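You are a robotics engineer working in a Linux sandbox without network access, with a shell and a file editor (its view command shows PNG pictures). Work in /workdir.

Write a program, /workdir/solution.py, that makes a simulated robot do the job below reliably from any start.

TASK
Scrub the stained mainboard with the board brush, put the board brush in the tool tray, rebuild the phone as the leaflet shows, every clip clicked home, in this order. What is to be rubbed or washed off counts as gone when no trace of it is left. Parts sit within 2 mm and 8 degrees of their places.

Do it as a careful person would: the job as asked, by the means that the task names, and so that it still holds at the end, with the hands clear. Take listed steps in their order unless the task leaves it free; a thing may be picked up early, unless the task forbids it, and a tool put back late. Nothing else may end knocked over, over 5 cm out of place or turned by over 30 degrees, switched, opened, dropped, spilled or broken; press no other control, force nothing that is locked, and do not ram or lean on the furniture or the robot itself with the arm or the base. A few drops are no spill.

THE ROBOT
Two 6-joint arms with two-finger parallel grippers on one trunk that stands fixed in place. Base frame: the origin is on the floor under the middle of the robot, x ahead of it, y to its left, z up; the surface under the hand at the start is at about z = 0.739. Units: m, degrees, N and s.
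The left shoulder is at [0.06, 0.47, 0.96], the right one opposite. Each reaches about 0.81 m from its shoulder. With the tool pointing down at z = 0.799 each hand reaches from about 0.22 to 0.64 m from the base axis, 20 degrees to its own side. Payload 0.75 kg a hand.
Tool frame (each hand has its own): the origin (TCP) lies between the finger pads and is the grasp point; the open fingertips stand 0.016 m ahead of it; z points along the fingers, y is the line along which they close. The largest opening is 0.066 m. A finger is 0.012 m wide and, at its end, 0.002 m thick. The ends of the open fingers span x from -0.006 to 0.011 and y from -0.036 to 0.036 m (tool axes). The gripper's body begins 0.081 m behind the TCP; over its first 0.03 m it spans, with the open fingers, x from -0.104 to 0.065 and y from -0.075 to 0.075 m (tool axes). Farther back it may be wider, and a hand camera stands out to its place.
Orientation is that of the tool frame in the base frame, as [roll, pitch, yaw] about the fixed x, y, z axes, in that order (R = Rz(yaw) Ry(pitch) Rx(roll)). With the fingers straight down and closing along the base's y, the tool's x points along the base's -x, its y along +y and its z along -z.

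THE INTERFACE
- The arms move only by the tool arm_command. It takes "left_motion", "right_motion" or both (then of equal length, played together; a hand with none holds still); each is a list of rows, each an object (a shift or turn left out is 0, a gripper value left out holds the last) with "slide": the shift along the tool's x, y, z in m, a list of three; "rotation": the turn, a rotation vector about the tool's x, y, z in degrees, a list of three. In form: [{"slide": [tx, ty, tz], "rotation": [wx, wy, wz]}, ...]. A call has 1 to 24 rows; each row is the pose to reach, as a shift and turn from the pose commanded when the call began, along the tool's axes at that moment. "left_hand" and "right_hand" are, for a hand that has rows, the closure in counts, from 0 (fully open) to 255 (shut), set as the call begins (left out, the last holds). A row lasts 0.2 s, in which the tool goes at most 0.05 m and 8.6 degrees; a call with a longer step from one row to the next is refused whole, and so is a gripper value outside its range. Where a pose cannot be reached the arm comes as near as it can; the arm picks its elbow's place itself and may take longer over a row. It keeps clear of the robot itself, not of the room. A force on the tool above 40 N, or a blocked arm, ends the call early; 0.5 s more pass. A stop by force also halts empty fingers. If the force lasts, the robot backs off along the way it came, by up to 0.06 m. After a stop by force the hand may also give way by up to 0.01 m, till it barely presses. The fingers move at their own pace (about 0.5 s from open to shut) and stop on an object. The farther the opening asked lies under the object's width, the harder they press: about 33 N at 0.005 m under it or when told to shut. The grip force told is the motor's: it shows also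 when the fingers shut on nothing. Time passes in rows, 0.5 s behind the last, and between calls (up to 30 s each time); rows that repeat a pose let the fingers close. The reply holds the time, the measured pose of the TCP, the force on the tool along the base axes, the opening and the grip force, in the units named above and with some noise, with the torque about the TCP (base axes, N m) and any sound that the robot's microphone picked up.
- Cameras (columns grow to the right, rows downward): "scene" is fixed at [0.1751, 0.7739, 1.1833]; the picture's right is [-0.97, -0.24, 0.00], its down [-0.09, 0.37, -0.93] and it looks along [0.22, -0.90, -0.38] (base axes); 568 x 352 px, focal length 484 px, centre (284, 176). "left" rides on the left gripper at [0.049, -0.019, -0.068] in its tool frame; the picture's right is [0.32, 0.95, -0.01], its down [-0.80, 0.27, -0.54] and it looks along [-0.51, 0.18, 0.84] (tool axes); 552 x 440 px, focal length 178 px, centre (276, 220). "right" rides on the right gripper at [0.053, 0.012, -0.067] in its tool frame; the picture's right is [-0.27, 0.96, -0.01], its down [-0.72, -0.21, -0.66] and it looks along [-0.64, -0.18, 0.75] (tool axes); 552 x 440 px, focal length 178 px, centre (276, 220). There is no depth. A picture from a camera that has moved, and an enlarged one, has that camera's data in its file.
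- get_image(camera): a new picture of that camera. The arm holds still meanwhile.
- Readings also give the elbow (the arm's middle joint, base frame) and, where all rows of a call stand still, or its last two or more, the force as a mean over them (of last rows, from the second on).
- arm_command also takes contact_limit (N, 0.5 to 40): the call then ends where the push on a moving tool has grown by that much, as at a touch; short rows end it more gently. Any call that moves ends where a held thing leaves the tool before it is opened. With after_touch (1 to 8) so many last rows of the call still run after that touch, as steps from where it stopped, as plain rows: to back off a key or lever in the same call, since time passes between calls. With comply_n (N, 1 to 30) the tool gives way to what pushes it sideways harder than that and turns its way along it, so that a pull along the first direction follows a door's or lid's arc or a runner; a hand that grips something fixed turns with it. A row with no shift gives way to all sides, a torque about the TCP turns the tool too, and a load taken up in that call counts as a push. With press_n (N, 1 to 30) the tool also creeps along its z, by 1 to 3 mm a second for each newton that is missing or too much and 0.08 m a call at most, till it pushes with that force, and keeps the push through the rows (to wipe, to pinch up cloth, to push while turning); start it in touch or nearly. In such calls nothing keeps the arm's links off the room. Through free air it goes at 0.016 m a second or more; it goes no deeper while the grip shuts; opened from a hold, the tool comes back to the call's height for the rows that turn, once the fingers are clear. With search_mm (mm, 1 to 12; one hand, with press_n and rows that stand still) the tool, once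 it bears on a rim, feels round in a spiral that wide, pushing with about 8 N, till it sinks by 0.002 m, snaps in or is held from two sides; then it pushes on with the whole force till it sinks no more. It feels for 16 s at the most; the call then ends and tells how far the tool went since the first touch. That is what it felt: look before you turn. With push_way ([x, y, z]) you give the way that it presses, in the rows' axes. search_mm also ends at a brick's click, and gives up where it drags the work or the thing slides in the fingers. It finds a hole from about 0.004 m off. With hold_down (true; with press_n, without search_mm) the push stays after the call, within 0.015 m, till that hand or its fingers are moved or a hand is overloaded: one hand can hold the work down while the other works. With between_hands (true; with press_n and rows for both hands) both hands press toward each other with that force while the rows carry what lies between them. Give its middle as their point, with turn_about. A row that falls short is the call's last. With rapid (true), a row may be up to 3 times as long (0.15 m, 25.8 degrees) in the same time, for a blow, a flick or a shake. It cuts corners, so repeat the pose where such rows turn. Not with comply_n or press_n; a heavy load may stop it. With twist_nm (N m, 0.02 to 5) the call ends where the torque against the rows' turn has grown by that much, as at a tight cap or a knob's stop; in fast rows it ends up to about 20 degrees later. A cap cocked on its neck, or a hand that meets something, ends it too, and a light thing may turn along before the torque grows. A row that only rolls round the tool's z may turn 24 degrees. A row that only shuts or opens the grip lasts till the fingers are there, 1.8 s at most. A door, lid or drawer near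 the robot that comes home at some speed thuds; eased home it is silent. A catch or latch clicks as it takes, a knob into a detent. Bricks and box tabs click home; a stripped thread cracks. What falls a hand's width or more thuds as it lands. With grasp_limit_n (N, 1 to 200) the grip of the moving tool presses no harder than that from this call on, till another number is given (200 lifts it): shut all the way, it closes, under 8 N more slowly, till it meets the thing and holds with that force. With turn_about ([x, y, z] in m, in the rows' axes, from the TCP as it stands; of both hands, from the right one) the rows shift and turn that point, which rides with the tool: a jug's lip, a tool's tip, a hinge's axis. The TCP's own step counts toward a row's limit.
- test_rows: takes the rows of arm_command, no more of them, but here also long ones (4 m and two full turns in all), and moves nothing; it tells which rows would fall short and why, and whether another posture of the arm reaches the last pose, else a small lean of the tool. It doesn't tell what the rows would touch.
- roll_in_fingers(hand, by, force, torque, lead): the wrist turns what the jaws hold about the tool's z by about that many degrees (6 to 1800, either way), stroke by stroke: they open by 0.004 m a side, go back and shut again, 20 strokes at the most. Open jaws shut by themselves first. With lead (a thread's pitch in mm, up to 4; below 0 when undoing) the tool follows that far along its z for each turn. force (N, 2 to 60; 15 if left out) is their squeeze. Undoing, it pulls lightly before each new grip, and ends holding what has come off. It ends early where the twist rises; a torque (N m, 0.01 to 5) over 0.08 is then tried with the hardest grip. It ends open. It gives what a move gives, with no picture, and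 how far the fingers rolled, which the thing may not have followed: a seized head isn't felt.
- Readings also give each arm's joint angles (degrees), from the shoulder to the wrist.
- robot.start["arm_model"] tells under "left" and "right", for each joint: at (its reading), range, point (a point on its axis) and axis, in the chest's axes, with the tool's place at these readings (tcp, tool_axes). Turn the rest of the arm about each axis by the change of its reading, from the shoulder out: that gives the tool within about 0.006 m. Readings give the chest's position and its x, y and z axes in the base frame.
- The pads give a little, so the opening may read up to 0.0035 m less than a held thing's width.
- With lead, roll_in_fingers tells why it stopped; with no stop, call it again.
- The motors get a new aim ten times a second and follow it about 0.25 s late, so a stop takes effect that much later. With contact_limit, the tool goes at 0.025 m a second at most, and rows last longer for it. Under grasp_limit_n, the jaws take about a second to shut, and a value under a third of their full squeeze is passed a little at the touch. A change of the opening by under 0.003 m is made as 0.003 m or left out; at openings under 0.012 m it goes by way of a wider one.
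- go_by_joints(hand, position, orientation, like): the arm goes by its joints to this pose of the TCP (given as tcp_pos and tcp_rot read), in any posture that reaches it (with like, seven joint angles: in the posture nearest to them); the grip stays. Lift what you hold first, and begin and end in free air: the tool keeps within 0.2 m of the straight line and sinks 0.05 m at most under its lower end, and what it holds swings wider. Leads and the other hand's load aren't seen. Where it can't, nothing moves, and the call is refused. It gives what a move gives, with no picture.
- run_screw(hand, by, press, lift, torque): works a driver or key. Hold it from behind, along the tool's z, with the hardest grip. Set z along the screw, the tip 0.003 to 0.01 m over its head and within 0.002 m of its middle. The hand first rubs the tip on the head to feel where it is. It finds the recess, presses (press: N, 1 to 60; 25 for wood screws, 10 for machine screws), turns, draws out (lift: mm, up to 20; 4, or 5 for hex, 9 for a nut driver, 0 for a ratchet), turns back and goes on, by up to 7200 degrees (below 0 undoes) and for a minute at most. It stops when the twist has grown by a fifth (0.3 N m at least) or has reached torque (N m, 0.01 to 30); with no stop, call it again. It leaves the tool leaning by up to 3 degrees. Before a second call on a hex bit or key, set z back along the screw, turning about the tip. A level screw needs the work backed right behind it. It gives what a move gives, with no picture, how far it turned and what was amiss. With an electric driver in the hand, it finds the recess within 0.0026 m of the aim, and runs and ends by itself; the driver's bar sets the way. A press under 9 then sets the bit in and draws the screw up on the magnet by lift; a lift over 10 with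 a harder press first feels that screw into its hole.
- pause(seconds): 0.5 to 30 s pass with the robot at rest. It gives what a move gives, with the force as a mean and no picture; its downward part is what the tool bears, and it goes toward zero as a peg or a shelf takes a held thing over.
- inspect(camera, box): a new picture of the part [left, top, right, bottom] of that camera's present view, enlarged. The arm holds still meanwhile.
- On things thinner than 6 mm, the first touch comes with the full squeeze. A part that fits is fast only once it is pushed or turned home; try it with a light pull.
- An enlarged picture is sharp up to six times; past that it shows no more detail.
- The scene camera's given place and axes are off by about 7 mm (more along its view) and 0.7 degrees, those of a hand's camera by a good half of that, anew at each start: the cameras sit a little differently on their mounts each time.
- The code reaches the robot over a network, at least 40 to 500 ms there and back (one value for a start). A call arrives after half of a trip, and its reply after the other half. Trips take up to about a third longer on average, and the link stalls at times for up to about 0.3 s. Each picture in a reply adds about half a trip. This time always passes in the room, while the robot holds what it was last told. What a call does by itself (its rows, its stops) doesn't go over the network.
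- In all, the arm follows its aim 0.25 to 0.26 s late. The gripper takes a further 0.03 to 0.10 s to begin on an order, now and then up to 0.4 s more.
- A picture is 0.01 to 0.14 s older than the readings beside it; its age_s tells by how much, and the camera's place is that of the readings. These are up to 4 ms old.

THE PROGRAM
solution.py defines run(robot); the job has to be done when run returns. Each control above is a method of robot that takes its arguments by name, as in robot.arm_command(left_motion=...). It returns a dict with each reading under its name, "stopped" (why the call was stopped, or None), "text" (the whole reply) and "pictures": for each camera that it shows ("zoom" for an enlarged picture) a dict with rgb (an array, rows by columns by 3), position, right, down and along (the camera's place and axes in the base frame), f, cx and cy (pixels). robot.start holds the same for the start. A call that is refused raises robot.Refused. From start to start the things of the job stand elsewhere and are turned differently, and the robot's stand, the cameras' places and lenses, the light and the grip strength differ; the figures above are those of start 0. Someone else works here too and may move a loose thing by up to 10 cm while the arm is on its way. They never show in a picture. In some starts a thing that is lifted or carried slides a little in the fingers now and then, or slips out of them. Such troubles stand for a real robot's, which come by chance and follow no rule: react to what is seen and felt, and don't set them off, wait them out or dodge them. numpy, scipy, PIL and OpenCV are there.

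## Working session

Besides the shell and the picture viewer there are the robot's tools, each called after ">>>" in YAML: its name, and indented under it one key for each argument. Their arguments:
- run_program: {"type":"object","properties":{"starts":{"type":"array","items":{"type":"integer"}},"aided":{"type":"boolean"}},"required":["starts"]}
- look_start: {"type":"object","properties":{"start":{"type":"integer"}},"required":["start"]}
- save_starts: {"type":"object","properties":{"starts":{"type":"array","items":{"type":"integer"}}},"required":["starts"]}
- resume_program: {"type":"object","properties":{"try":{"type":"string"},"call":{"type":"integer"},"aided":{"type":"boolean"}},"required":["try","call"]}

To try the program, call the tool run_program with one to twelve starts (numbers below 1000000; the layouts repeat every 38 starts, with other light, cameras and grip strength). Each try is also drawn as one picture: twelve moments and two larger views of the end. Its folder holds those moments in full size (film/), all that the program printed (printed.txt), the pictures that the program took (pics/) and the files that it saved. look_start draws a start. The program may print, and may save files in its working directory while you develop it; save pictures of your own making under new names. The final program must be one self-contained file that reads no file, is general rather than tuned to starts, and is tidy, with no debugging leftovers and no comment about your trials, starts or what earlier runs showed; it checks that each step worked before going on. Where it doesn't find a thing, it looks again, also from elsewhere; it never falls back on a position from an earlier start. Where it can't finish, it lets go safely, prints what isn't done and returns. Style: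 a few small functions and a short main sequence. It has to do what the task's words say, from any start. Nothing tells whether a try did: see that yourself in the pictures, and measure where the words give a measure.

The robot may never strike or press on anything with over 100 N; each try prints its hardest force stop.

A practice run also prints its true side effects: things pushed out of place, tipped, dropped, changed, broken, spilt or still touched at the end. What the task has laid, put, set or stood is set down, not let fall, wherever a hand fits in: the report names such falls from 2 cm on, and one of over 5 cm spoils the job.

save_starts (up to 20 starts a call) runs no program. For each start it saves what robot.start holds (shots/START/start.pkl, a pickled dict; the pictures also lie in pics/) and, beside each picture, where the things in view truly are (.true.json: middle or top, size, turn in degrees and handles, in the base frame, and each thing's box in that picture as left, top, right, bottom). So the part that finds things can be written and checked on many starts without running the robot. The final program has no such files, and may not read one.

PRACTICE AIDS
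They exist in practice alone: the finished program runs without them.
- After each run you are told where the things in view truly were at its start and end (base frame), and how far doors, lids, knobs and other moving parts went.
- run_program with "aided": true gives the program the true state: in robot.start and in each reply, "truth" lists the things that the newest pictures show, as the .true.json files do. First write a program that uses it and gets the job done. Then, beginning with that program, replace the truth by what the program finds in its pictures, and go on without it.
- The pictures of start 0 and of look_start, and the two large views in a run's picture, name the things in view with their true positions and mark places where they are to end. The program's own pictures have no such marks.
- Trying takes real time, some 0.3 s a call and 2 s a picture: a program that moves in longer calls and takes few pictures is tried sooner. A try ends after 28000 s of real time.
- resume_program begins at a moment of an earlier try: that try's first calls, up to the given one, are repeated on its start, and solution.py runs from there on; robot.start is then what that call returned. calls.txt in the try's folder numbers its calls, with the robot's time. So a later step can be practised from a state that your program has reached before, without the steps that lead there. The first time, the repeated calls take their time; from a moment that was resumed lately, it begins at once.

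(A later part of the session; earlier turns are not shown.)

```bash
cd /workdir; cat src/c_vision.py
```

```text
# ------------------------------------------------------------------ seeing

def camera_pose(picture):
    T = pose(np.array(picture["position"]) * 1000)
    T[:3, :3] = Rotation.from_matrix(np.stack([picture[axis] for axis in ("right", "down", "along")], 1)).as_matrix()
    return T


class View:
    """Pictures that one camera took without moving. Points are in the camera's axes."""

    def __init__(self):
        self.pictures, self.screens = [], []

    def add(self, picture):
        image = cv2.GaussianBlur(np.float32(picture["rgb"]), (0, 0), 0.7) + 12
        self.pictures.append((picture["f"], np.array([picture["cx"], picture["cy"]]) - 0.5, image))
        self.pictures.sort(key=lambda p: -p[0])

    def screen_off(self, bodies, keep=False):
        """Leave out what lies behind these convex bodies."""
        self.screens = self.screens if keep else []
        for corners in bodies:
            corners = np.c_[corners[:, :2], corners[:, 2].clip(3)]
            hull = corners[cv2.convexHull(np.float32(corners[:, :2] / corners[:, 2:]), returnPoints=False)[:, 0]]
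            self.screens.append(unit(np.cross(np.roll(hull, -1, 0), hull)))

    def flattened(self, plane, half, cell):
        """A view with just a square of a plane in it, as an eye far over it would see that; and this eye's pose."""
        image, shown = top_view(self, plane, half, cell)
        view, far = View(), 1e4
        view.pictures = [(far / cell, np.full(2, (len(image) - 1) / 2), np.where(shown[..., None], image, np.nan)[::-1].copy())]
        return view, plane @ pose(far * Z, 180 * X)

    def clear(self, points, margin=0.5):
        free = points[:, 2] > 10
        for normals in self.screens:
            free &= (points @ normals.T).max(1) > margin
        return free

    def sample(self, points):
        """The colours at rows of points, each row from the sharpest picture that holds it, and its focal length."""
        rays = points[..., :2] / np.maximum(points[..., 2:], 1)
        colours, focal = np.full(points.shape, 12, np.float32), np.zeros(len(points))
        for f, centre, image in self.pictures:
            pixels = np.float32(rays * f + centre)
            inside = (focal == 0) & ((pixels > 1) & (pixels < np.array(image.shape[1::-1]) - 2)).all((1, 2))
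            if inside.any():
                colours[inside], focal[inside] = cv2.remap(image, pixels[inside], None, cv2.INTER_LINEAR), f
        return colours, focal


class Edges:
    """How well the pictures show each edge point of a shape, at steps across the edge."""

    def __init__(self, view, edges, T, reach, step):
        points, ways, change = (part[view.clear(apply(T, edges[0]))] for part in edges)
        seen, along = apply(T, points), ways @ T[:3, :3].T
        across = unit(np.cross(seen, along))
        self.step, self.offsets = step, step * np.arange(-round(reach / step), round(reach / step) + 1)
        line = seen[:, None] + across[:, None] * self.offsets[:, None]
        colours, focal = view.sample(np.concatenate([line + s * along[:, None] for s in (-.3, 0, .3)], 1))
        ok = focal > 0
        colours = colours[ok].reshape(-1, 3, len(self.offsets), 3).mean(1)
        slope = 3 * gaussian_filter1d(colours, 1.2, axis=1, order=1, mode="nearest")
        self.pixel = seen[ok, 2] / focal[ok]
        contrast = slope / colours * np.maximum(1, self.pixel / step)[:, None, None]
        expected = np.nan_to_num(change[ok])[:, None]
        fitting = np.where(norm(expected, axis=2) > 0.5, (1.5 * (unit(contrast) * unit(expected)).sum(2) + .3).clip(0, 1), 1)
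        power = (contrast ** 2).sum(2)
        self.score, self.strength = fitting * power / (power + 0.2 ** 2), fitting * norm(slope, axis=2)
        self.weight = np.where(norm(change[ok], axis=1) < 0.3, 0.3, 1)
        self.points, across = points[ok], across[ok] @ T[:3, :3]
        self.slopes = np.c_[across, np.radians(np.cross(self.points, across))]

    def nearest(self, spread):
        """The offset of the likeliest edge at each point, and its score."""
        m, rows = self.strength, np.arange(len(self.strength))
        peak = np.pad((m[:, 1:-1] > m[:, :-2]) & (m[:, 1:-1] >= m[:, 2:]), ((0, 0), (1, 1)))
        merit = peak * self.score * np.sqrt(m) * np.exp(-0.5 * (self.offsets / spread) ** 2)
        k = merit.argmax(1).clip(1, len(self.offsets) - 2)
        a, b, c = m[rows, k - 1], m[rows, k], m[rows, k + 1]
        return (self.offsets[k] + self.step * (0.5 * (a - c) / (a - 2 * b + c - 1e-9)).clip(-1, 1),
                (peak * self.score)[rows, k])

    def best_move(self, covariance):
        """A random search, within the prior, for the small motion that puts most points on edges."""
        random, root = np.random.default_rng(0), np.linalg.cholesky(covariance)
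        some = np.arange(0, len(self.score), len(self.score) // 300 + 1)
        slopes = self.slopes[some] @ root / self.step
        typical = np.sqrt((slopes ** 2).sum(1).mean())
        best = np.zeros((1, 6))
        for spread in (1.3, 0.6, 0.3, 0.15):
            score = gaussian_filter1d(self.score[some], max(0.5, typical * spread / 5), axis=1) * self.weight[some, None]
            tries = np.r_[best, best[np.arange(1200) % len(best)] + spread * random.normal(size=(1200, 6))]
            k = (tries @ slopes.T + len(self.offsets) / 2).astype(int).clip(0, len(self.offsets) - 1)
            merit = score[np.arange(len(some)), k].mean(1) - 0.002 * (tries ** 2).sum(1)
            best = tries[np.argsort(-merit)[:12]]
        return root @ best[0]


def refine(view, shape, T, prior, move, search):
    """Improve the motion from T to a shape in a view, first searching within a covariance.

    Gives the share of the edges found, the motion, its information matrix and a narrower covariance to search.
    """
    start = T @ nudge(move)
    visible = shape.edges(inv(start)[:3, 3])
    edges = Edges(view, visible, start, 1, 1)
    if len(edges.pixel) < 12:
        return 0.0, move, np.zeros((6, 6)), None
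    fine = max(0.12, np.percentile(edges.pixel, 25))
    spread = edges.slopes.T @ edges.slopes / len(edges.slopes)
    doubt = np.sqrt(np.trace(spread @ search))
    edges = Edges(view, visible, start, 3.5 * doubt + 3 * fine, max(fine, doubt / 12))
    if len(edges.pixel):
        move = as_vector(nudge(move) @ nudge(edges.best_move(search)))
    for reach in (max(6 * fine, doubt / 2), 5 * fine, 4 * fine, 3.5 * fine):
        edges = Edges(view, visible, T @ nudge(move), reach + fine, max(0.7 * fine, reach / 10))
        offset, score = edges.nearest(reach / 1.5)
        noise = np.hypot(0.07, 0.3 * edges.pixel) * np.sqrt(5 / shape.step)
        step = np.zeros(6)
        for _ in range(4):
            found = score / (1 + ((offset - edges.slopes @ step) / (reach / 2)) ** 2) ** 2
            weighted = edges.slopes.T * (found * edges.weight / noise ** 2)
            step = np.linalg.solve(weighted @ edges.slopes + prior, weighted @ offset - prior @ move)
        move = as_vector(nudge(move) @ nudge(step))
    narrower = inv(prior + spread / (doubt / 4.5) ** 2) if doubt > 0.6 else None
    return found @ edges.weight / max(edges.weight.sum(), 10), move, weighted @ edges.slopes, narrower


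def fit(view, shape, T, covariance, hint=None):
    """Match a shape near the pose T, or near a hinted pose that tells its bearing and turn."""
    prior, search, best = inv(covariance), covariance, (-1, np.zeros(6))
    if hint is not None:
        ray, told = unit(inv(T)[:3, :3] @ hint[:3, 3]), np.diag([0, 0, 0, 0, 0, 0.1])
        told[:3, :3] = (np.eye(3) - np.outer(ray, ray)) / shape.step ** 2
        search = inv(prior + told)
        best = -1, search @ told @ as_vector(inv(T) @ hint)
    while search is not None:
        *result, search = refine(view, shape, T, prior, best[1], search)
        best = max(best, result, key=first)
    return best


def top_view(view, plane, half, cell):
    """A square of a plane as seen from straight above, and where the pictures show it."""
    steps = np.arange(-round(half / cell), round(half / cell)) * cell
    steps = (steps[:, None] + cell * np.array([.25, .75])).ravel()
    points = np.float32(plane[:3, 3] + steps[:, None] * plane[:3, 0] + steps[:, None, None] * plane[:3, 1])
    rays = points[..., :2] / np.maximum(points[..., 2:], 1)
    image, shown = np.ones(points.shape, np.float32), np.zeros(points.shape[:2], bool)
    for f, centre, picture in view.pictures[::-1]:
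        pixels = np.float32(rays * f + centre)
        layer = cv2.remap(picture, pixels, None, cv2.INTER_LINEAR, borderValue=np.nan)
        inside = np.isfinite(layer[..., 0])
        if (inside & shown).any():
            layer *= image[inside & shown].mean(0) / layer[inside & shown].mean(0)
        image[inside], shown = layer[inside], shown | inside
    shown &= view.clear(points.reshape(-1, 3), 2).reshape(shown.shape)
    image, shown = (cv2.resize(np.float32(a), None, fx=.5, fy=.5, interpolation=cv2.INTER_AREA) for a in (image, shown))
    return image, cv2.erode(shown, np.ones((5, 5))) > 0.9


def features(image):
    """Per pixel: the direction of the edge there, and its signed steps in brightness and in two colour differences."""
    mix = np.float32([[.58, 1.4, -.8], [.58, 0, 1.6], [.58, -1.4, -.8]])
    tone = np.log(cv2.GaussianBlur(image, (0, 0), 0.6)) @ mix
    gx, gy = cv2.Sobel(tone, -1, 1, 0) / 4, cv2.Sobel(tone, -1, 0, 1) / 4
    scale = 1 / np.sqrt((gx ** 2 + gy ** 2).sum(2, keepdims=True) + 0.3 ** 2)
    gx, gy = gx * scale, gy * scale
    return np.dstack([(gx ** 2 - gy ** 2).sum(2), 2 * (gx * gy).sum(2), gx, gy])


class Survey:
    """Searches a square of a plane for shapes that lie flat in it."""

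    def __init__(self, view, plane, half, cell, background=None):
        self.plane, self.cell = plane, cell
        self.image, self.shown = top_view(view, plane, half, cell)
        self.size = cv2.getOptimalDFTSize(len(self.image))
        self.background = background or min(TRAY_WHITE, 1.3 * np.median(np.append(self.image[self.shown], 100)))
        seen = features(self.image) * self.shown[..., None]
        self.spectra = [self.spectrum(a) for a in (seen, (seen ** 2).sum(2), np.float32(self.shown))]

    def spectrum(self, a):
        return fft.rfft2(a, (self.size, self.size), axes=(0, 1))

    def find(self, shape, yaws, count=1, attitude=np.eye(4)):
        """The best places of a shape, as (likeness, pose before the camera)."""
        drawing = shape.drawing(self.cell, self.background, attitude)
        n, best, turn = len(drawing), -1, 0
        span = len(self.image) - n + 1
        for yaw in yaws:
            turned = cv2.warpAffine(drawing, cv2.getRotationMatrix2D(((n - 1) / 2,) * 2, -float(yaw), 1), (n, n),
                                    borderMode=cv2.BORDER_REPLICATE)
            model, area = features(turned[..., :3]), cv2.dilate(turned[..., 3], np.ones((7, 7)))
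            power = (model ** 2).sum(2)
            products = [a * self.spectrum(b).conj() for a, b in zip(self.spectra, (model, area, power))]
            common, seen, shown = (fft.irfft2(p, (self.size, self.size))[:span, :span]
                                   for p in (products[0].sum(2), *products[1:]))
            likeness = 2 * common / (seen + np.maximum(shown, 0.7 * power.sum()))
            best, turn = np.maximum(best, likeness), np.where(likeness > best, yaw, turn)
        places = []
        for _ in range(count):
            row, column = np.unravel_index(best.argmax(), best.shape)
            x, y = (np.array([column, row]) + (1 - span) / 2) * self.cell
            T = pose([x, y, 0], turn[row, column] * Z) @ attitude
            places.append((best[row, column], self.plane @ T @ pose(-shape.face * Z)))
            best = np.where(np.hypot(*(np.indices(best.shape).T - [row, column]).T) < n / 4, -1, best)
        return places

    def spots(self, count):
        """Places, as poses before the camera, where something small stands out from even ground."""
        def around(image, ring):
            return np.array([np.roll(image, np.round(shift / self.cell).astype(int), (0, 1)) for shift in ring])
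        tone = np.log(self.image)
        ring = around(tone, disc(24)[::2])
        ground = np.median(ring, 0)
        inner, outer = (norm(a - ground, axis=3).clip(0, 0.6) for a in (around(tone, [*disc(3)[2::8], *disc(7)[::4]]), ring))
        rough, line = np.sort(outer, 0)[:12].mean(0), np.minimum(outer[:8], outer[8:]).max(0)
        merit = np.float32((inner.mean(0) - 2 * rough - line / 2) * around(self.shown, disc(20)[::4]).all(0))
        peaks = np.argwhere((merit == cv2.dilate(merit, np.ones((9, 9)))) & (merit > 0.08))
        peaks = peaks[np.argsort(-merit[tuple(peaks.T)])[:count]]
        return [self.plane @ pose([x, y, 0]) for y, x in (peaks + (1 - len(merit)) / 2) * self.cell]


def guesses(thing, view, eye, point, within):
    """For each way that a thing may lie: how like it something near the point looks, and its pose in the room."""
    shape, ray = thing.shape, unit(eye[:3, 3] - point)
    facing = np.degrees(np.arccos(ray[2])) * unit(np.cross(Z, ray))
    flat, square_on = (Survey(view, inv(eye) @ pose(point, turn), shape.radius + 5 * shape.step + within, shape.step)
                       for turn in (0 * Z, facing))
    found = [(flat if tilt(attitude) % 180 == 0 else square_on).find(shape, yaws, 1, attitude)[0]
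             for attitude, yaws in thing.lies()]
    return [(likeness, eye @ T) for likeness, T in found]


def size_noise(T, share):
    """The covariance of a pose before the camera that comes of misjudging a thing's size by this share."""
    ray = np.r_[share * inv(T)[:3, 3], 0, 0, 0]
    return np.outer(ray, ray)


def triangulate(shape, sights, T, depth, doubt):
    """Fit a shape near the pose T in several sights. Gives the share of its edges found, and its pose."""
    ray = np.r_[depth * unit((inv(T) @ sights[0][1])[:3, 3]), 0, 0, 0]
    P, qualities = np.diag(doubt) ** 2, []
    for view, eye in 2 * sights:
        P = P + 0.4 ** 2 * np.eye(6) + np.outer(ray, ray) * (len(qualities) < 2)
        S = P + size_noise(inv(eye) @ T, 0.016) + 0.3 ** 2 * np.eye(6)
        quality, move, information = fit(view, shape, inv(eye) @ T, S)
        T, P = T @ nudge(P @ np.linalg.solve(S, move)), P - P @ information @ inv(np.eye(6) + S @ information) @ P
        qualities.append(quality)
    return np.prod(qualities[len(sights):]) ** (1 / len(sights)), T


def off_colour(shape, sights, T):
    """How far the colours that some sights show on a shape at the pose T are from its own."""
    points, misses = np.concatenate(np.linspace(shape.hull, shape.hull.mean(0), 5)[1:]), [[0]]
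    for view, eye in sights:
        seen = apply(inv(eye) @ T, points)
        labels, sides, _ = shape.cast((inv(T) @ eye)[:3, 3], points)
        colours, focal = view.sample(seen[:, None])
        own = shape.colours[labels]
        miss, vivid = np.log(colours[:, 0]) - own, np.ptp(own, axis=1)
        light, hue = abs(miss.mean(1) + 0.3 * sides) - 0.7 - vivid / 2, np.ptp(miss, axis=1) - 0.3 - vivid / 2
        misses.append(np.nan_to_num(np.maximum(light, hue).clip(0, 0.5))[(labels > 0) & (focal > 0) & view.clear(seen)])
    return np.median(np.concatenate(misses))


def recognise(thing, sights, point, within):
    """A score for the pose near the point that explains two sights best, and that pose. A sight is a view and its eye."""
    def evidence(result):
        likeness, quality, T = result
        shown, usual = (len(shape.edges(eye)[0]) for eye in ((inv(T) @ sights[0][1])[:3, 3], np.array([20, 30, 150])))
        return likeness + (quality - 0.3) * min(1, shown / usual) - 0.1 * (tilt(T) > 60)

    shape, eyes, found = thing.shape, np.array([eye[:3, 3] for _, eye in sights]), []
    for pair in zip(*(guesses(thing, *sight, point, within) for sight in sights)):
        rays = [apply(T, shape.face * Z) for _, T in pair] - eyes
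        stretch, gap = np.linalg.lstsq(rays.T * [1, -1], eyes[1] - eyes[0], rcond=None)[:2]
        cross = gap.sum() < 2.5 ** 2 and abs(stretch - 1).max() < 0.25
        found += [(likeness, sights[::1 - 2 * k], pose(cross * (stretch[k] - 1) * rays[k]) @ T, 3.5 if cross else 8)
                  for k, (likeness, T) in enumerate(pair)]
    found = sorted(found, key=lambda guess: (tilt(guess[2]) > 1, -guess[0]))[:7]
    doubt = np.r_[.7, .7, .7, [10, 10, 6] / (1 + thing.roughness[3:])]
    likeness, quality, T = max(((guess[0], *triangulate(shape, *guess[1:], doubt)) for guess in found), key=evidence)
    if thing.fold == 4:
        quality, T = max((triangulate(shape, sights, T @ spin(yaw * Z), 2, doubt) for yaw in range(0, 90, 15)), key=first)
    DEBUG.guess(thing, likeness, quality, T)
    return likeness + quality - thing.small * off_colour(shape, sights, T), T


def changes(before, after, plane, half, radius):
    """Points of a square of a plane at which two sights of it differ by something of this radius, the plainest first."""
    (then, shown_then), (now, shown) = (top_view(view, inv(eye) @ plane, half, 1) for view, eye in (before, after))
    then, now, near = np.log(then), np.log(now), np.ones((3, 3))
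    now -= np.median((now - then)[shown & shown_then], 0)
    change = np.max([np.maximum(a - cv2.dilate(b, near), cv2.erode(b, near) - a) for a, b in ((now, then), (then, now))], (0, 3))
    merit = cv2.GaussianBlur((change.clip(0.08, 0.4) - 0.08) * (shown & shown_then), (0, 0), radius / 2.5)
    peaks = np.argwhere((merit == cv2.dilate(merit, np.ones(2 * [int(2 * radius)]))) & (merit > 0.01))
    DEBUG.changes(then, now, change, merit, peaks)
    return [apply(plane, [x, y, 0]) for y, x in peaks[np.argsort(-merit[tuple(peaks.T)])] + (1 - len(merit)) / 2]


class Clutter:
    """Where two sights show edges around a thing, which the fingers had better keep away from."""
    CELL = 0.8

    def __init__(self, thing, sights):
        plane, maps = pose([*thing.middle[:2], thing.foot + 6]), []
        for view, eye in sights:
            view.screen_off([apply(inv(eye) @ thing.pose, thing.shape.hull)], keep=True)
            image, shown = top_view(view, inv(eye) @ plane, thing.shape.radius + 28, self.CELL)
            maps.append((features(image)[..., 2:] ** 2).sum(2) ** 2 * shown)
        self.frame, self.map = inv(plane) @ thing.pose, cv2.GaussianBlur(np.mean(maps, 0), (0, 0), 2)

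    def __call__(self, points):
        cells = (apply(self.frame, points) / self.CELL + len(self.map) / 2).astype(int).clip(0, len(self.map) - 1)
        return self.map[cells[:, 1], cells[:, 0]].mean()


class Thing:
    """Something whose pose is tracked: in the room, or in the tool's axes while a hand holds it.

    fold tells in how many turns about its z it looks the same, roughness how far off its shape can make it seem,
    loose whether it may lie on another face, and seen where it last was before a camera.
    """
    roughness, loose, seen = np.zeros(6), False, None

    def __init__(self, name, shape, fold=1):
        self.name, self.shape, self.fold, self.pose, self.hand, self.slot = name, shape, fold, None, None, None

    @property
    def place(self):
        return self.hand.tool @ self.pose if self.hand else self.pose

    @property
    def middle(self):
        return apply(self.place, self.shape.face * Z)

    @property
    def foot(self):
        return apply(self.place, self.shape.hull)[:, 2].min()

    def lies(self, coarse=1):
        """Attitudes and turns to search it in: upright; if it is loose, upside down; if also short, all between."""
        step, size = coarse * np.clip(130 / self.shape.radius, 3, 15), self.shape.radius if self.loose else np.inf
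        return ([(spin(lean * X), np.arange(0, 360 / self.fold, step)) for lean in (0, 180)[:1 + (size < 50)]]
                + [(spin(lean * X) @ spin(side * Z), np.arange(0, 360, step)) for lean in (28, 55, 90, 125, 152)
                   for side in np.arange(0, 360 / self.fold, 45 if self.fold == 4 else 90) if size < 25])


class Belief:
    """A Kalman filter over the arms' errors, the height of the table and the poses of things."""
    # per arm: six joint offsets, three bends under weight, a shift of the shoulder and the camera's seat
    ARM_DOUBT = np.array([.7, 1.5, 2, 2.5, 2.5, 2, .7, 1.2, .4, 2, 2, 2, 2.7, 2.7, 5.5, .35, .35, .35])
    ARM_DRIFT = np.array([0, 0, 0, .04, .04, .04, 0, 0, 0, .25, .25, .25, 0, 0, 0, 0, 0, 0])
    READING = np.diag([.1, .1, .1, .04, .04, .04]) ** 2

    def __init__(self, table):
        self.state, self.covariance, self.things = np.array([table], float), np.array([[12.0 ** 2]]), []
        self.lasting = [0]      # what only views of the phone and of the fingers may change

    @property
    def table(self):
        return self.state[0]

    def reserve(self, count):
        self.state, self.covariance = np.pad(self.state, (0, count)), np.pad(self.covariance, (0, count))
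        return np.arange(len(self.state))[-count:]

    def loosen(self, slot, doubt):
        self.covariance[slot, slot] += np.square(doubt)

    def put(self, thing, T, doubt, hand=None):
        """Start a thing afresh. In the room, the doubt of its height counts from the table."""
        if thing.slot is None:
            thing.slot = self.reserve(6)
            self.things.append(thing)
        thing.pose, thing.hand, P = T, hand, self.covariance
        P[thing.slot], P[:, thing.slot] = 0, 0
        if hand is None:
            P[thing.slot[:3]] = np.outer(T[2, :3], P[0])
            P[:, thing.slot[:3]] = np.outer(P[:, 0], T[2, :3])
        self.loosen(thing.slot, doubt)

    def expect(self, arm, thing):
        """The thing's pose before the arm's camera, how that depends on the state, and its covariance."""
        T = inv(arm.mount if thing.hand is arm else arm.eye) @ thing.pose
        H = np.zeros((6, len(self.state)))
        H[:, thing.slot], H[:, arm.slot[12:]] = np.eye(6), -adjoint(inv(T))
        noise = 1e-2 * self.READING
        if thing.hand is not arm:
            from_tool = adjoint(inv(arm.mount @ T))
            H[:, arm.slot[:12]] = -from_tool @ arm.sensitivity()
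            noise = from_tool @ self.READING @ from_tool.T
        noise = noise + np.diag(thing.roughness) ** 2 + size_noise(T, 0.001 + 0.28 / thing.shape.radius)
        return T, H, H @ self.covariance @ H.T + noise

    def observe(self, arm, view, thing, least=0.35, hints=(None,)):
        """Match a thing in a view and learn from it if it is there. Gives the share of its edges found, or 0."""
        T, H, S = self.expect(arm, thing)
        quality, move, information = max((fit(view, thing.shape, T, S, hint) for hint in hints), key=first)
        surprise = np.sqrt(move @ inv(S) @ move)
        DEBUG.fit(arm, view, thing, T, S, move, quality, surprise)
        if quality < least or surprise > 7:
            return 0
        thing.seen = T @ nudge(move)
        self.update(H, S, move, information, self.lasting if isinstance(thing, Item) else [])
        return quality

    def feel(self, arm, thing, higher):
        """Learn from a touch of the fingertips that a thing lies so much higher than it was thought to."""
        H, height = np.zeros((1, len(self.state))), thing.pose[2, 3] + higher
        H[0, thing.slot[:3]], H[0, arm.slot[:12]] = thing.pose[2, :3], -arm.tool[2, :3] @ arm.sensitivity()[:3]
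        self.update(H, H @ self.covariance @ H.T + 0.1 ** 2, [higher], np.array([[1e4]]), self.lasting)
        thing.pose[2, 3] = height

    def update(self, H, S, move, information, frozen):
        PH = self.covariance @ H.T
        change, gain = PH @ np.linalg.solve(S, move), PH @ information @ inv(np.eye(len(S)) + S @ information) @ PH.T
        change[frozen] = gain[np.ix_(frozen, frozen)] = 0
        self.covariance -= gain
        self.covariance = (self.covariance + self.covariance.T) / 2 + np.diag(0.02 * change) ** 2
        self.state += change
        for thing in self.things:
            thing.pose = thing.pose @ nudge(change[thing.slot])
```

```bash
cd /workdir; cat x_common.py x10.py x13.py
```

```text
say=DEBUG.say
def tpose(n):
    t=DEBUG.truth[n];return pose(np.r_[t['centre'][:2],t['foot_top_z'][0]]*1000,t['yaw']*Z)
def rel(n):
    t=DEBUG.truth[n];return np.round(as_vector(inv(tpose('phone frame'))@tpose(n))[[0,1,2,5]],1),'tilt',t['tilt'],'h',round(1000*(t['foot_top_z'][1]-t['foot_top_z'][0]))

import traceback,glob
def resumed(robot):
    """the checkpoint whose arms stand like the robot's now"""
    for f in sorted(glob.glob('/workdir/runs/%s/ck*.pkl'%RES)):
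        if f.endswith('ck%d.pkl'%CALL): return DEBUG.restore(robot,f)
def refresh(b):
    b.belief.lasting=[0,*b.arms[0].slot,*b.arms[1].slot]
    new=phone_parts()
    for p,n in zip(b.parts,new):
        for k,v in n.__dict__.items():
            if k not in ('pose','hand','slot','clutter','misses'): setattr(p,k,v)
def main(robot):
    if robot.start['time_s']>1: b,k0=resumed(robot);refresh(b)
    else: b,k0=Bench(robot),0;b.get_bearings()
    steps=[(scrub,b.parts[5]),(stow,b.brush)]+[(install,p) for p in b.parts]
    for k,(f,p) in list(enumerate(steps))[k0:]:
        DEBUG.checkpoint((b,k),'%d %s cpu %d'%(k,p.name,time.process_time()))
        if k>LAST: return
        try: persist(b,f,p)
        except (Lost,*MISHAPS) as e: say("FAILED",p.name,e);recover(b)
    b.use(None);DEBUG.checkpoint((b,99),'end')
    for p in b.parts: say('END',p.name,*DEBUG.rel(p.name),'want',p.seats[0][:3,3])
def run(robot):
    try: main(DEBUG.wrap(robot))
    except Exception: say(traceback.format_exc()[-900:])

START=int((re.findall(r'start(\d+)',os.getcwd()) or [0])[-1])
def attempt(b,f,*a):
    try: return persist(b,f,*a)
    except (Lost,*MISHAPS) as e: say("FAILED",a[0].name,e);recover(b)
def twist(b,p):
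    b.locate(p);c=plan_carry(b,p,[p.pose]);arm=b.use(c.arm);reach_round(p,c)
    arm.grip(0,6,force=3,grasp_limit_n=200);say('TW shut',arm.opening,c.width,*rel(p.name),b.clicks);T=arm.tool;o=arm.tip
    for a in (5,10,18,0):
        arm.go(pose(o,a*Z)@pose(-o)@T,pace=3,force=3);arm.snap();say('TW',a,as_vector(arm.tool@inv(T))[5].round(1),arm.opening,*rel(p.name),DEBUG.truth['phone frame']['yaw'],b.clicks)
    arm.grip(arm.opening+6);arm.rise(15)
def late(b):
    for k in (5,10,11,12,13):
        p=b.parts[k];DEBUG.checkpoint((b,k+2),'%d %s cpu %d'%(k+2,p.name,time.process_time()));attempt(b,install,p);say('END',p.name,*DEBUG.rel(p.name))
    if START%2: twist(b,p)
def fetch(b,p,goals):
    b.locate(p);return take(b,p,goals)
def drops(b):
    rnd=np.random.default_rng(START)
    def no_survey(turn=0): raise Lost('no survey')
    b.survey=no_survey
    order=[b.parts[k] for k in np.roll([0,11,1,13,2,7,9,6],START)]
    if START%2: order=[b.brush]+order
    for p in order:
        goals=[b.phone.pose@s for s in p.seats] if p is not b.brush else None
        if p is b.brush:
            b.locate(p);goals=[raised(p.pose,20)]
        for cycle in range(3):
            c=attempt(b,fetch,p,goals)
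            if c is None:
                t=DEBUG.truth[p.name];b.inspect(p,np.array(t['centre'])*1000+b.phone.pose[:3,3]-tpose('phone frame')[:3,3],45+p.shape.radius,8);break
            arm=c.arm;say('HOLDS',p.name,'tilt',DEBUG.truth[p.name]['tilt'])
            path=route(arm,aloft(arm,arm.tool),aloft(arm,c.end));T=path[rnd.integers(len(path))];o=apply(T,TIP)
            y,l,_=hand_angles(T)
            T=hand_pose(o,y,l,rnd.choice([-50,50])) if p is b.brush else hand_pose(o,y,l+rnd.uniform(-25,25),rnd.uniform(-25,25))
            try:
                travel(arm,in_reach(arm,T,30));arm.load=None;b.belief.put(p,raised(p.place,b.belief.table+TRAY-p.foot),np.full(6,10))
                arm.go(pose(np.r_[rnd.normal(size=2)*8,4])@arm.tool,opening=arm.opening+8);arm.rise(15)
            except Trouble as e: say('TROUBLE',e);recover(b)
            arm.snap();t=DEBUG.truth[p.name];say('DROPPED',p.name,np.round(np.array(t['centre'][:2])*1000-o[:2]),*rel(p.name))
            p.stops_made=0
        else:
            try: b.locate(p)
            except (Lost,*MISHAPS) as e: say('FAILED',p.name,e)
def main(robot):
    DEBUG.cap=1500
    b=Bench(robot);b.get_bearings()
    (late if START<1000 else drops)(b)
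```

```bash
cd /workdir; cat src/z_debug.py
```

```text
import pickle, time, re, os
np.set_printoptions(precision=2, suppress=True, linewidth=200)


def draw_fit(view, shape, T, T0=None, size=300, label=''):
    P = shape.edges(inv(T)[:3, 3])[0]
    C = apply(T, P); P = P[view.clear(C)]; C = apply(T, P)
    best = None
    for f, c, im in view.pictures:
        u = C[:, :2] / C[:, 2:] * f + c
        ok = ((u > 0) & (u < im.shape[1::-1])).all(1)
        if best is None or ok.sum() * f > best[0]: best = (ok.sum() * f, f, c, im, u[ok])
    _, f, c, im, u = best
    lo, hi = (u.min(0), u.max(0)) if len(u) else (np.zeros(2), np.array(im.shape[1::-1]))
    w = min(max((hi - lo).max() * 1.15 + 40, 60), 552); k = size / w; o = (lo + hi) / 2 - w / 2
    out = cv2.warpAffine(np.uint8(255 * ((im[..., ::-1] - 12).clip(0, 255) / 255) ** .75), np.c_[np.eye(2) * k, -o * k], (size, size), flags=cv2.INTER_CUBIC)
    for TT, col, st in ((T0, (0, 0, 255), 4), (T, (0, 255, 0), 1)):
        if TT is None: continue
        C = apply(TT, P[::st])
        for x, y in np.round((C[:, :2] / C[:, 2:] * f + c - o) * k).astype(int):
            if 0 <= x < size and 0 <= y < size: out[y, x] = col
    cv2.putText(out, label, (2, 11), 0, .38, (0, 0, 0), 3); cv2.putText(out, label, (2, 11), 0, .38, (0, 255, 255), 1)
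    return out


class DEBUG:
    n = 0; npic = 0; calls = 0; log = None; txt = None

    @classmethod
    def keep(c, *a):
        if c.log is None: c.log = open('log.pkl', 'wb')
        pickle.dump(a, c.log); c.log.flush()

    @classmethod
    def say(c, *a):
        if c.txt is None: c.txt = open('log.txt', 'w')
        print('[%d %ds]' % (c.calls, getattr(c, 'time', 0)), *a, file=c.txt, flush=True)

    @classmethod
    def trouble(c, t):
        import traceback
        c.say('TROUBLE', t if isinstance(t, Trouble) else traceback.format_exc()[-700:])

    @classmethod
    def picture(c, arm, p):
        c.npic += 1
        arm.view.ids = getattr(arm.view, 'ids', []) + [c.npic]
        c.keep('pic', c.npic, p['f'], p['cx'], p['cy'], cv2.imencode('.jpg', p['rgb'][..., ::-1], [cv2.IMWRITE_JPEG_QUALITY, 95])[1], arm.side, arm.q, arm.eye, arm.mount, arm.opening, arm.belief.table, arm.belief.state[arm.slot])

    @classmethod
    def fit(c, arm, view, thing, T, S, move, quality, surprise):
        c.n += 1
        c.say('  fit', c.n, 'pic', c.npic, arm.side[0], thing.name, 'held' if thing.hand else '', 'q %.2f s %.1f' % (quality, surprise), move, 'sd', np.sqrt(np.diag(S)))
        im = draw_fit(view, thing.shape, T @ nudge(move), T, label='%d %s q%.2f s%.1f' % (c.n, thing.name, quality, surprise))
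        c.keep('fit', c.n, thing.name, view.ids, view.screens, T, S, move, quality, surprise, cv2.imencode('.png', im)[1], arm.side, arm.q, bool(thing.hand))

    @classmethod
    def guess(c, thing, likeness, qualities, T):
        c.guesses = getattr(c, 'guesses', [])[-20:] + [(round(float(likeness), 2), np.array(qualities), round(tilt(T)), T[:3, 3])]

    @classmethod
    def scan(c, scan, arm):
        c.keep('scan', c.calls, arm.view.ids, arm.view.screens, arm.eye, scan.plane, scan.half)

    @classmethod
    def room(c, image, room):
        im = np.uint8((image[..., ::-1] - 12).clip(0, 255)); im[room <= 0, 1] //= 2; im[room > 25, 0] = 255
        cv2.imwrite('room%d.png' % c.calls, im.transpose(1, 0, 2)[::-1, ::-1])

    @classmethod
    def watch(c, w, after):
        t = c.truth.get(w.item.name)
        c.keep('watch', c.calls, w.item.name, [(v.ids, v.screens, e) for v, e in (w.before, after)], w.ends, w.origin, t)

    @classmethod
    def changes(c, then, now, change, merit, peaks):
        im = [np.uint8((np.exp(a[..., ::-1]) - 12).clip(0, 255)) for a in (then, now)] + [np.uint8(np.dstack([(change * 500).clip(0, 255)] * 3))]
        order = peaks[np.argsort(-merit[tuple(peaks.T)])][:5]
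        for k, (y, x) in enumerate(order): cv2.putText(im[2], '%d %.2f' % (k, merit[y, x]), (int(x) + 8, int(y)), 0, .45, (0, 255, 255))
        cv2.imwrite('change%d.png' % c.calls, np.hstack(im)); c.say('CHANGES', merit[tuple(order.T)] * 100)

    @classmethod
    def tpose(c, n):
        t = c.truth[n]; return pose(np.r_[t['centre'][:2], t['foot_top_z'][0]] * 1000, t['yaw'] * Z)

    @classmethod
    def rel(c, n):
        if n not in c.truth: return ()
        return np.round(as_vector(inv(c.tpose('phone frame')) @ c.tpose(n))[[0, 1, 2, 5]], 1), 'tilt', c.truth[n]['tilt']

    @classmethod
    def inspected(c, bench, item, point, height, score, T, sights):
        c.n += 1; t = c.truth.get(item.name)
        c.say('INSPECT', c.n, item.name + (' roll %d' % item.roll if item.roll else ''), 'h%d' % height, 'score %.2f' % score, 'like', c.guesses[-1][0], np.round(T[:3, 3] - bench.belief.table * Z, 1), 'off %.0f' % norm((T[:3, 3] - point)[:2]), 'tilt %.0f yaw %.0f' % (tilt(T), heading(T[:, 0])),
              *(('true', np.round(np.array(t['centre'][:2]) * 1000), t['tilt'], t['yaw']) if t else ()))
        im = np.hstack([draw_fit(v, item.shape, inv(e) @ T, None, 150, '%d %s %.2f' % (c.n, item.name[:12], score)) for v, e in sights])
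        c.keep('fit', c.n, item.name, [v.ids for v, e in sights], [v.screens for v, e in sights], [e for v, e in sights], point, T, score, 0, cv2.imencode('.png', np.vstack([im, 0 * im]))[1], bench.arm.side, bench.arm.q, 'inspect', t, c.truth.get('phone frame'), bench.phone.pose, bench.belief.table)

    @classmethod
    def misfit(c, arm, part, seat, sights, quality, T, colour=0):
        c.n += 1
        c.say('MISFIT', c.n, part.name, 'q %.2f c %.2f' % (quality, colour), np.round(as_vector(inv(pose(seat[:3, 3])) @ T @ inv(seat) @ pose(seat[:3, 3])), 1), *c.rel(part.name))
        im = [draw_fit(v, part.shape, inv(e) @ T, inv(e) @ seat, 150, '%d %s %.2f' % (c.n, part.name[:12], quality)) for v, e in sights]
        im = np.vstack([np.hstack(im[:2]), np.hstack([im[2], 0 * im[2]])])
        c.keep('fit', c.n, part.name, [v.ids for v, e in sights], [v.screens for v, e in sights], [e for v, e in sights], seat, T, quality, 0, cv2.imencode('.png', im)[1], arm.side, arm.q, 'misfit')

    @classmethod
    def move(c, arm):
        r = arm.reply
        c.keep('move', c.calls, arm.side, arm.command, arm.q, arm.force, arm.tool, r['time_s'], r[arm.side + '_moment'], arm.opening, arm.squeeze); c.time = r['time_s']
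        extra = [l for l in r['text'].split('\n') if not re.match(r'(time_s|left_|right_|chest|stops so far|left joints allow|right joints allow)', l) and l.strip()]
        if r['stopped'] or extra: c.say('  TEXT', extra)

    @classmethod
    def steer(c, arm, attempt, miss, n):
        if attempt == 0: c.trail = []
        u = spin(heading(arm.tip - SHOULDER[arm.side]) * Z)[:3, :3]
        e = np.r_[miss[:3 * n].reshape(-1, 3).mean(0) @ u, miss[3 * n:] @ u]
        c.trail.append((e, arm.q.copy(), arm.command.copy()))

    @classmethod
    def steered(c, arm):
        c.keep('steer', c.calls, c.trail)
        c.say('  steer', len(c.trail) - 1, 'from', c.trail[0][0], 'to', c.trail[-1][0], 'q', np.round(arm.q))

    @classmethod
    def wrap(c, robot):
        class W:
            start = robot.start; Refused = robot.Refused
            def __getattr__(s, name):
                def f(**k):
                    if getattr(c, 'time', 0) > getattr(c, 'cap', 4600): raise KeyError('TIME CAP')
                    r = getattr(robot, name)(**k); c.calls += 1
                    if 'truth' in r: c.truth.update({t['name']: t for t in r['truth']})
                    return r
                return f
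        c.truth = {t['name']: t for t in robot.start.get('truth', [])}
        return W()

    @classmethod
    def checkpoint(c, state, label):
        def enc(o, seen):
            if type(o).__name__ == 'W': return ('robot',)
            if isinstance(o, Shape): return ('shape', o.prisms)
            if isinstance(o, View): return ('view', [(f, m, np.float16(i)) for f, m, i in o.pictures if f > 5000])
            if isinstance(o, (list, tuple)): return ('list' if isinstance(o, list) else 'tuple', [enc(x, seen) for x in o])
            if isinstance(o, dict): return ('dict', [(enc(k, seen), enc(x, seen)) for k, x in o.items() if k not in ('pictures', 'truth')])
            if type(o).__name__ in globals() and hasattr(o, '__dict__'):
                if id(o) in seen: return ('ref', id(o))
                seen.add(id(o)); return ('obj', id(o), type(o).__name__, enc(o.__dict__, seen))
            return ('val', o)
        pickle.dump((enc(state, set()), c.calls, c.n, c.npic, c.truth), open('ck%d.pkl' % c.calls, 'wb'))
        c.say('CHECKPOINT', label)

    @classmethod
    def restore(c, robot, path):
        objs = {}
        def dec(e):
            k = e[0]
            if k == 'robot': return robot
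            if k == 'shape': return Shape(e[1])
            if k == 'view':
                v = View(); v.pictures = [(f, m, np.float32(i)) for f, m, i in (e[1] if len(e) > 1 else [])]; return v
            if k in ('list', 'tuple'): return (list if k == 'list' else tuple)([dec(x) for x in e[1]])
            if k == 'dict': return {dec(a): dec(b) for a, b in e[1]}
            if k == 'ref': return objs[e[1]]
            if k == 'obj':
                o = objs[e[1]] = object.__new__(globals()[e[2]]); o.__dict__.update(dec(e[3])); return o
            return e[1]
        e, c.calls, c.n, c.npic, c.truth = pickle.load(open(path, 'rb'))
        return dec(e)
```

```bash
cd /workdir; cp -r src src_ctx13; cat t41.py; timeout 120 python3 -u t41.py | head -80
```

```text
import glob,re,sys,collections
C=collections.Counter();N=collections.Counter()
for f in sorted(glob.glob('runs/039*/log.txt')+glob.glob('runs/04*/log.txt')):
    out='';cur=None
    for l in open(f):
        m=re.match(r'\[(\d+) (\d+)s\] SHUT (.*?) (\S+) of (\S+)',l)
        if m:
            cur=None
            if abs(float(m[4])+.7-float(m[5]))<2: cur=(m[3].replace('board ','').replace('stained ','').replace('camera ','').replace('back ','').replace('link ','')[:5],int(m[2]));N[cur[0]]+=1;out+='.'
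        elif cur and 'TROUBLE' in l and 'left the tool' in l:
            t=int(re.match(r'\[\d+ (\d+)s',l)[1]);out=out[:-1]+'[%s %d]'%(cur[0],t-cur[1]);C[cur[0]]+=1;cur=None
        elif 'INSPECT' in l or 'MISFIT' in l: cur=None
    print(f.split('/')[1].replace('_start',':'),out,end=' | ')
print('\n',{k:'%d/%d'%(C[k],N[k]) for k in N})
039:38  | 039:39  | 039:40  | 039:41  | 039:42  | 039:44  | 039:45  | 039:46  | 039:48  | 039:52  | 039:54  | 039:73  | 040:112 .....[wide  90]..........[shiel 2][shiel 2].. | 040:76 .............[charg 3].....[cover 8].. | 040:77 ..[selfi 6]...............[finge 2]......[bezel 9].[bezel 9].. | 040:79 .................[shiel 2][shiel 3]...... | 040:80 ............................. | 040:81 ....[coin  28]..............[shiel 4].[shiel 2]...[cover 4][cover 3].[cover 20]....... | 040:86 .[selfi 6][selfi 2]...[wide  13].............. | 040:87 .[brush 6]................... | 040:89 ......[earpi 2].................. | 040:90 ................................. | 040:96 ...[selfi 2]....................... | 040:97 [brush 8].[brush 6].........[selfi 4]...[selfi 4]......[selfi 2].....[selfi 5].........[wide  9].............................................................[main  7]....[main  7]...................[flat  8].....[shiel 6]....[shiel 2].[shiel 2].[finge 3]....... | 041:1051 .........[brush 2].[brush 3].[brush 2]. | 041:1053 ........... | 041:1056 ........ | 041:1058 [ribbo 9].........[finge 2]. | 041:1063  | 041:118 ....[cover 12].. | 041:119 ..[shiel 19]..[cover 3]... | 041:128 ...[finge 3].. | 041:129 ...... | 041:131 ......... | 041:135 ..... | 041:150 .....[cover 13]... | 
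 {'brush': '6/46', 'selfi': '8/50', 'coin ': '1/13', 'earpi': '1/24', 'wide ': '3/80', 'main ': '2/44', 'mainb': '0/28', 'louds': '0/25', 'charg': '1/24', 'flat ': '1/19', 'ribbo': '1/14', 'shiel': '10/54', 'finge': '4/26', 'cover': '7/42', 'bezel': '2/46'}
```

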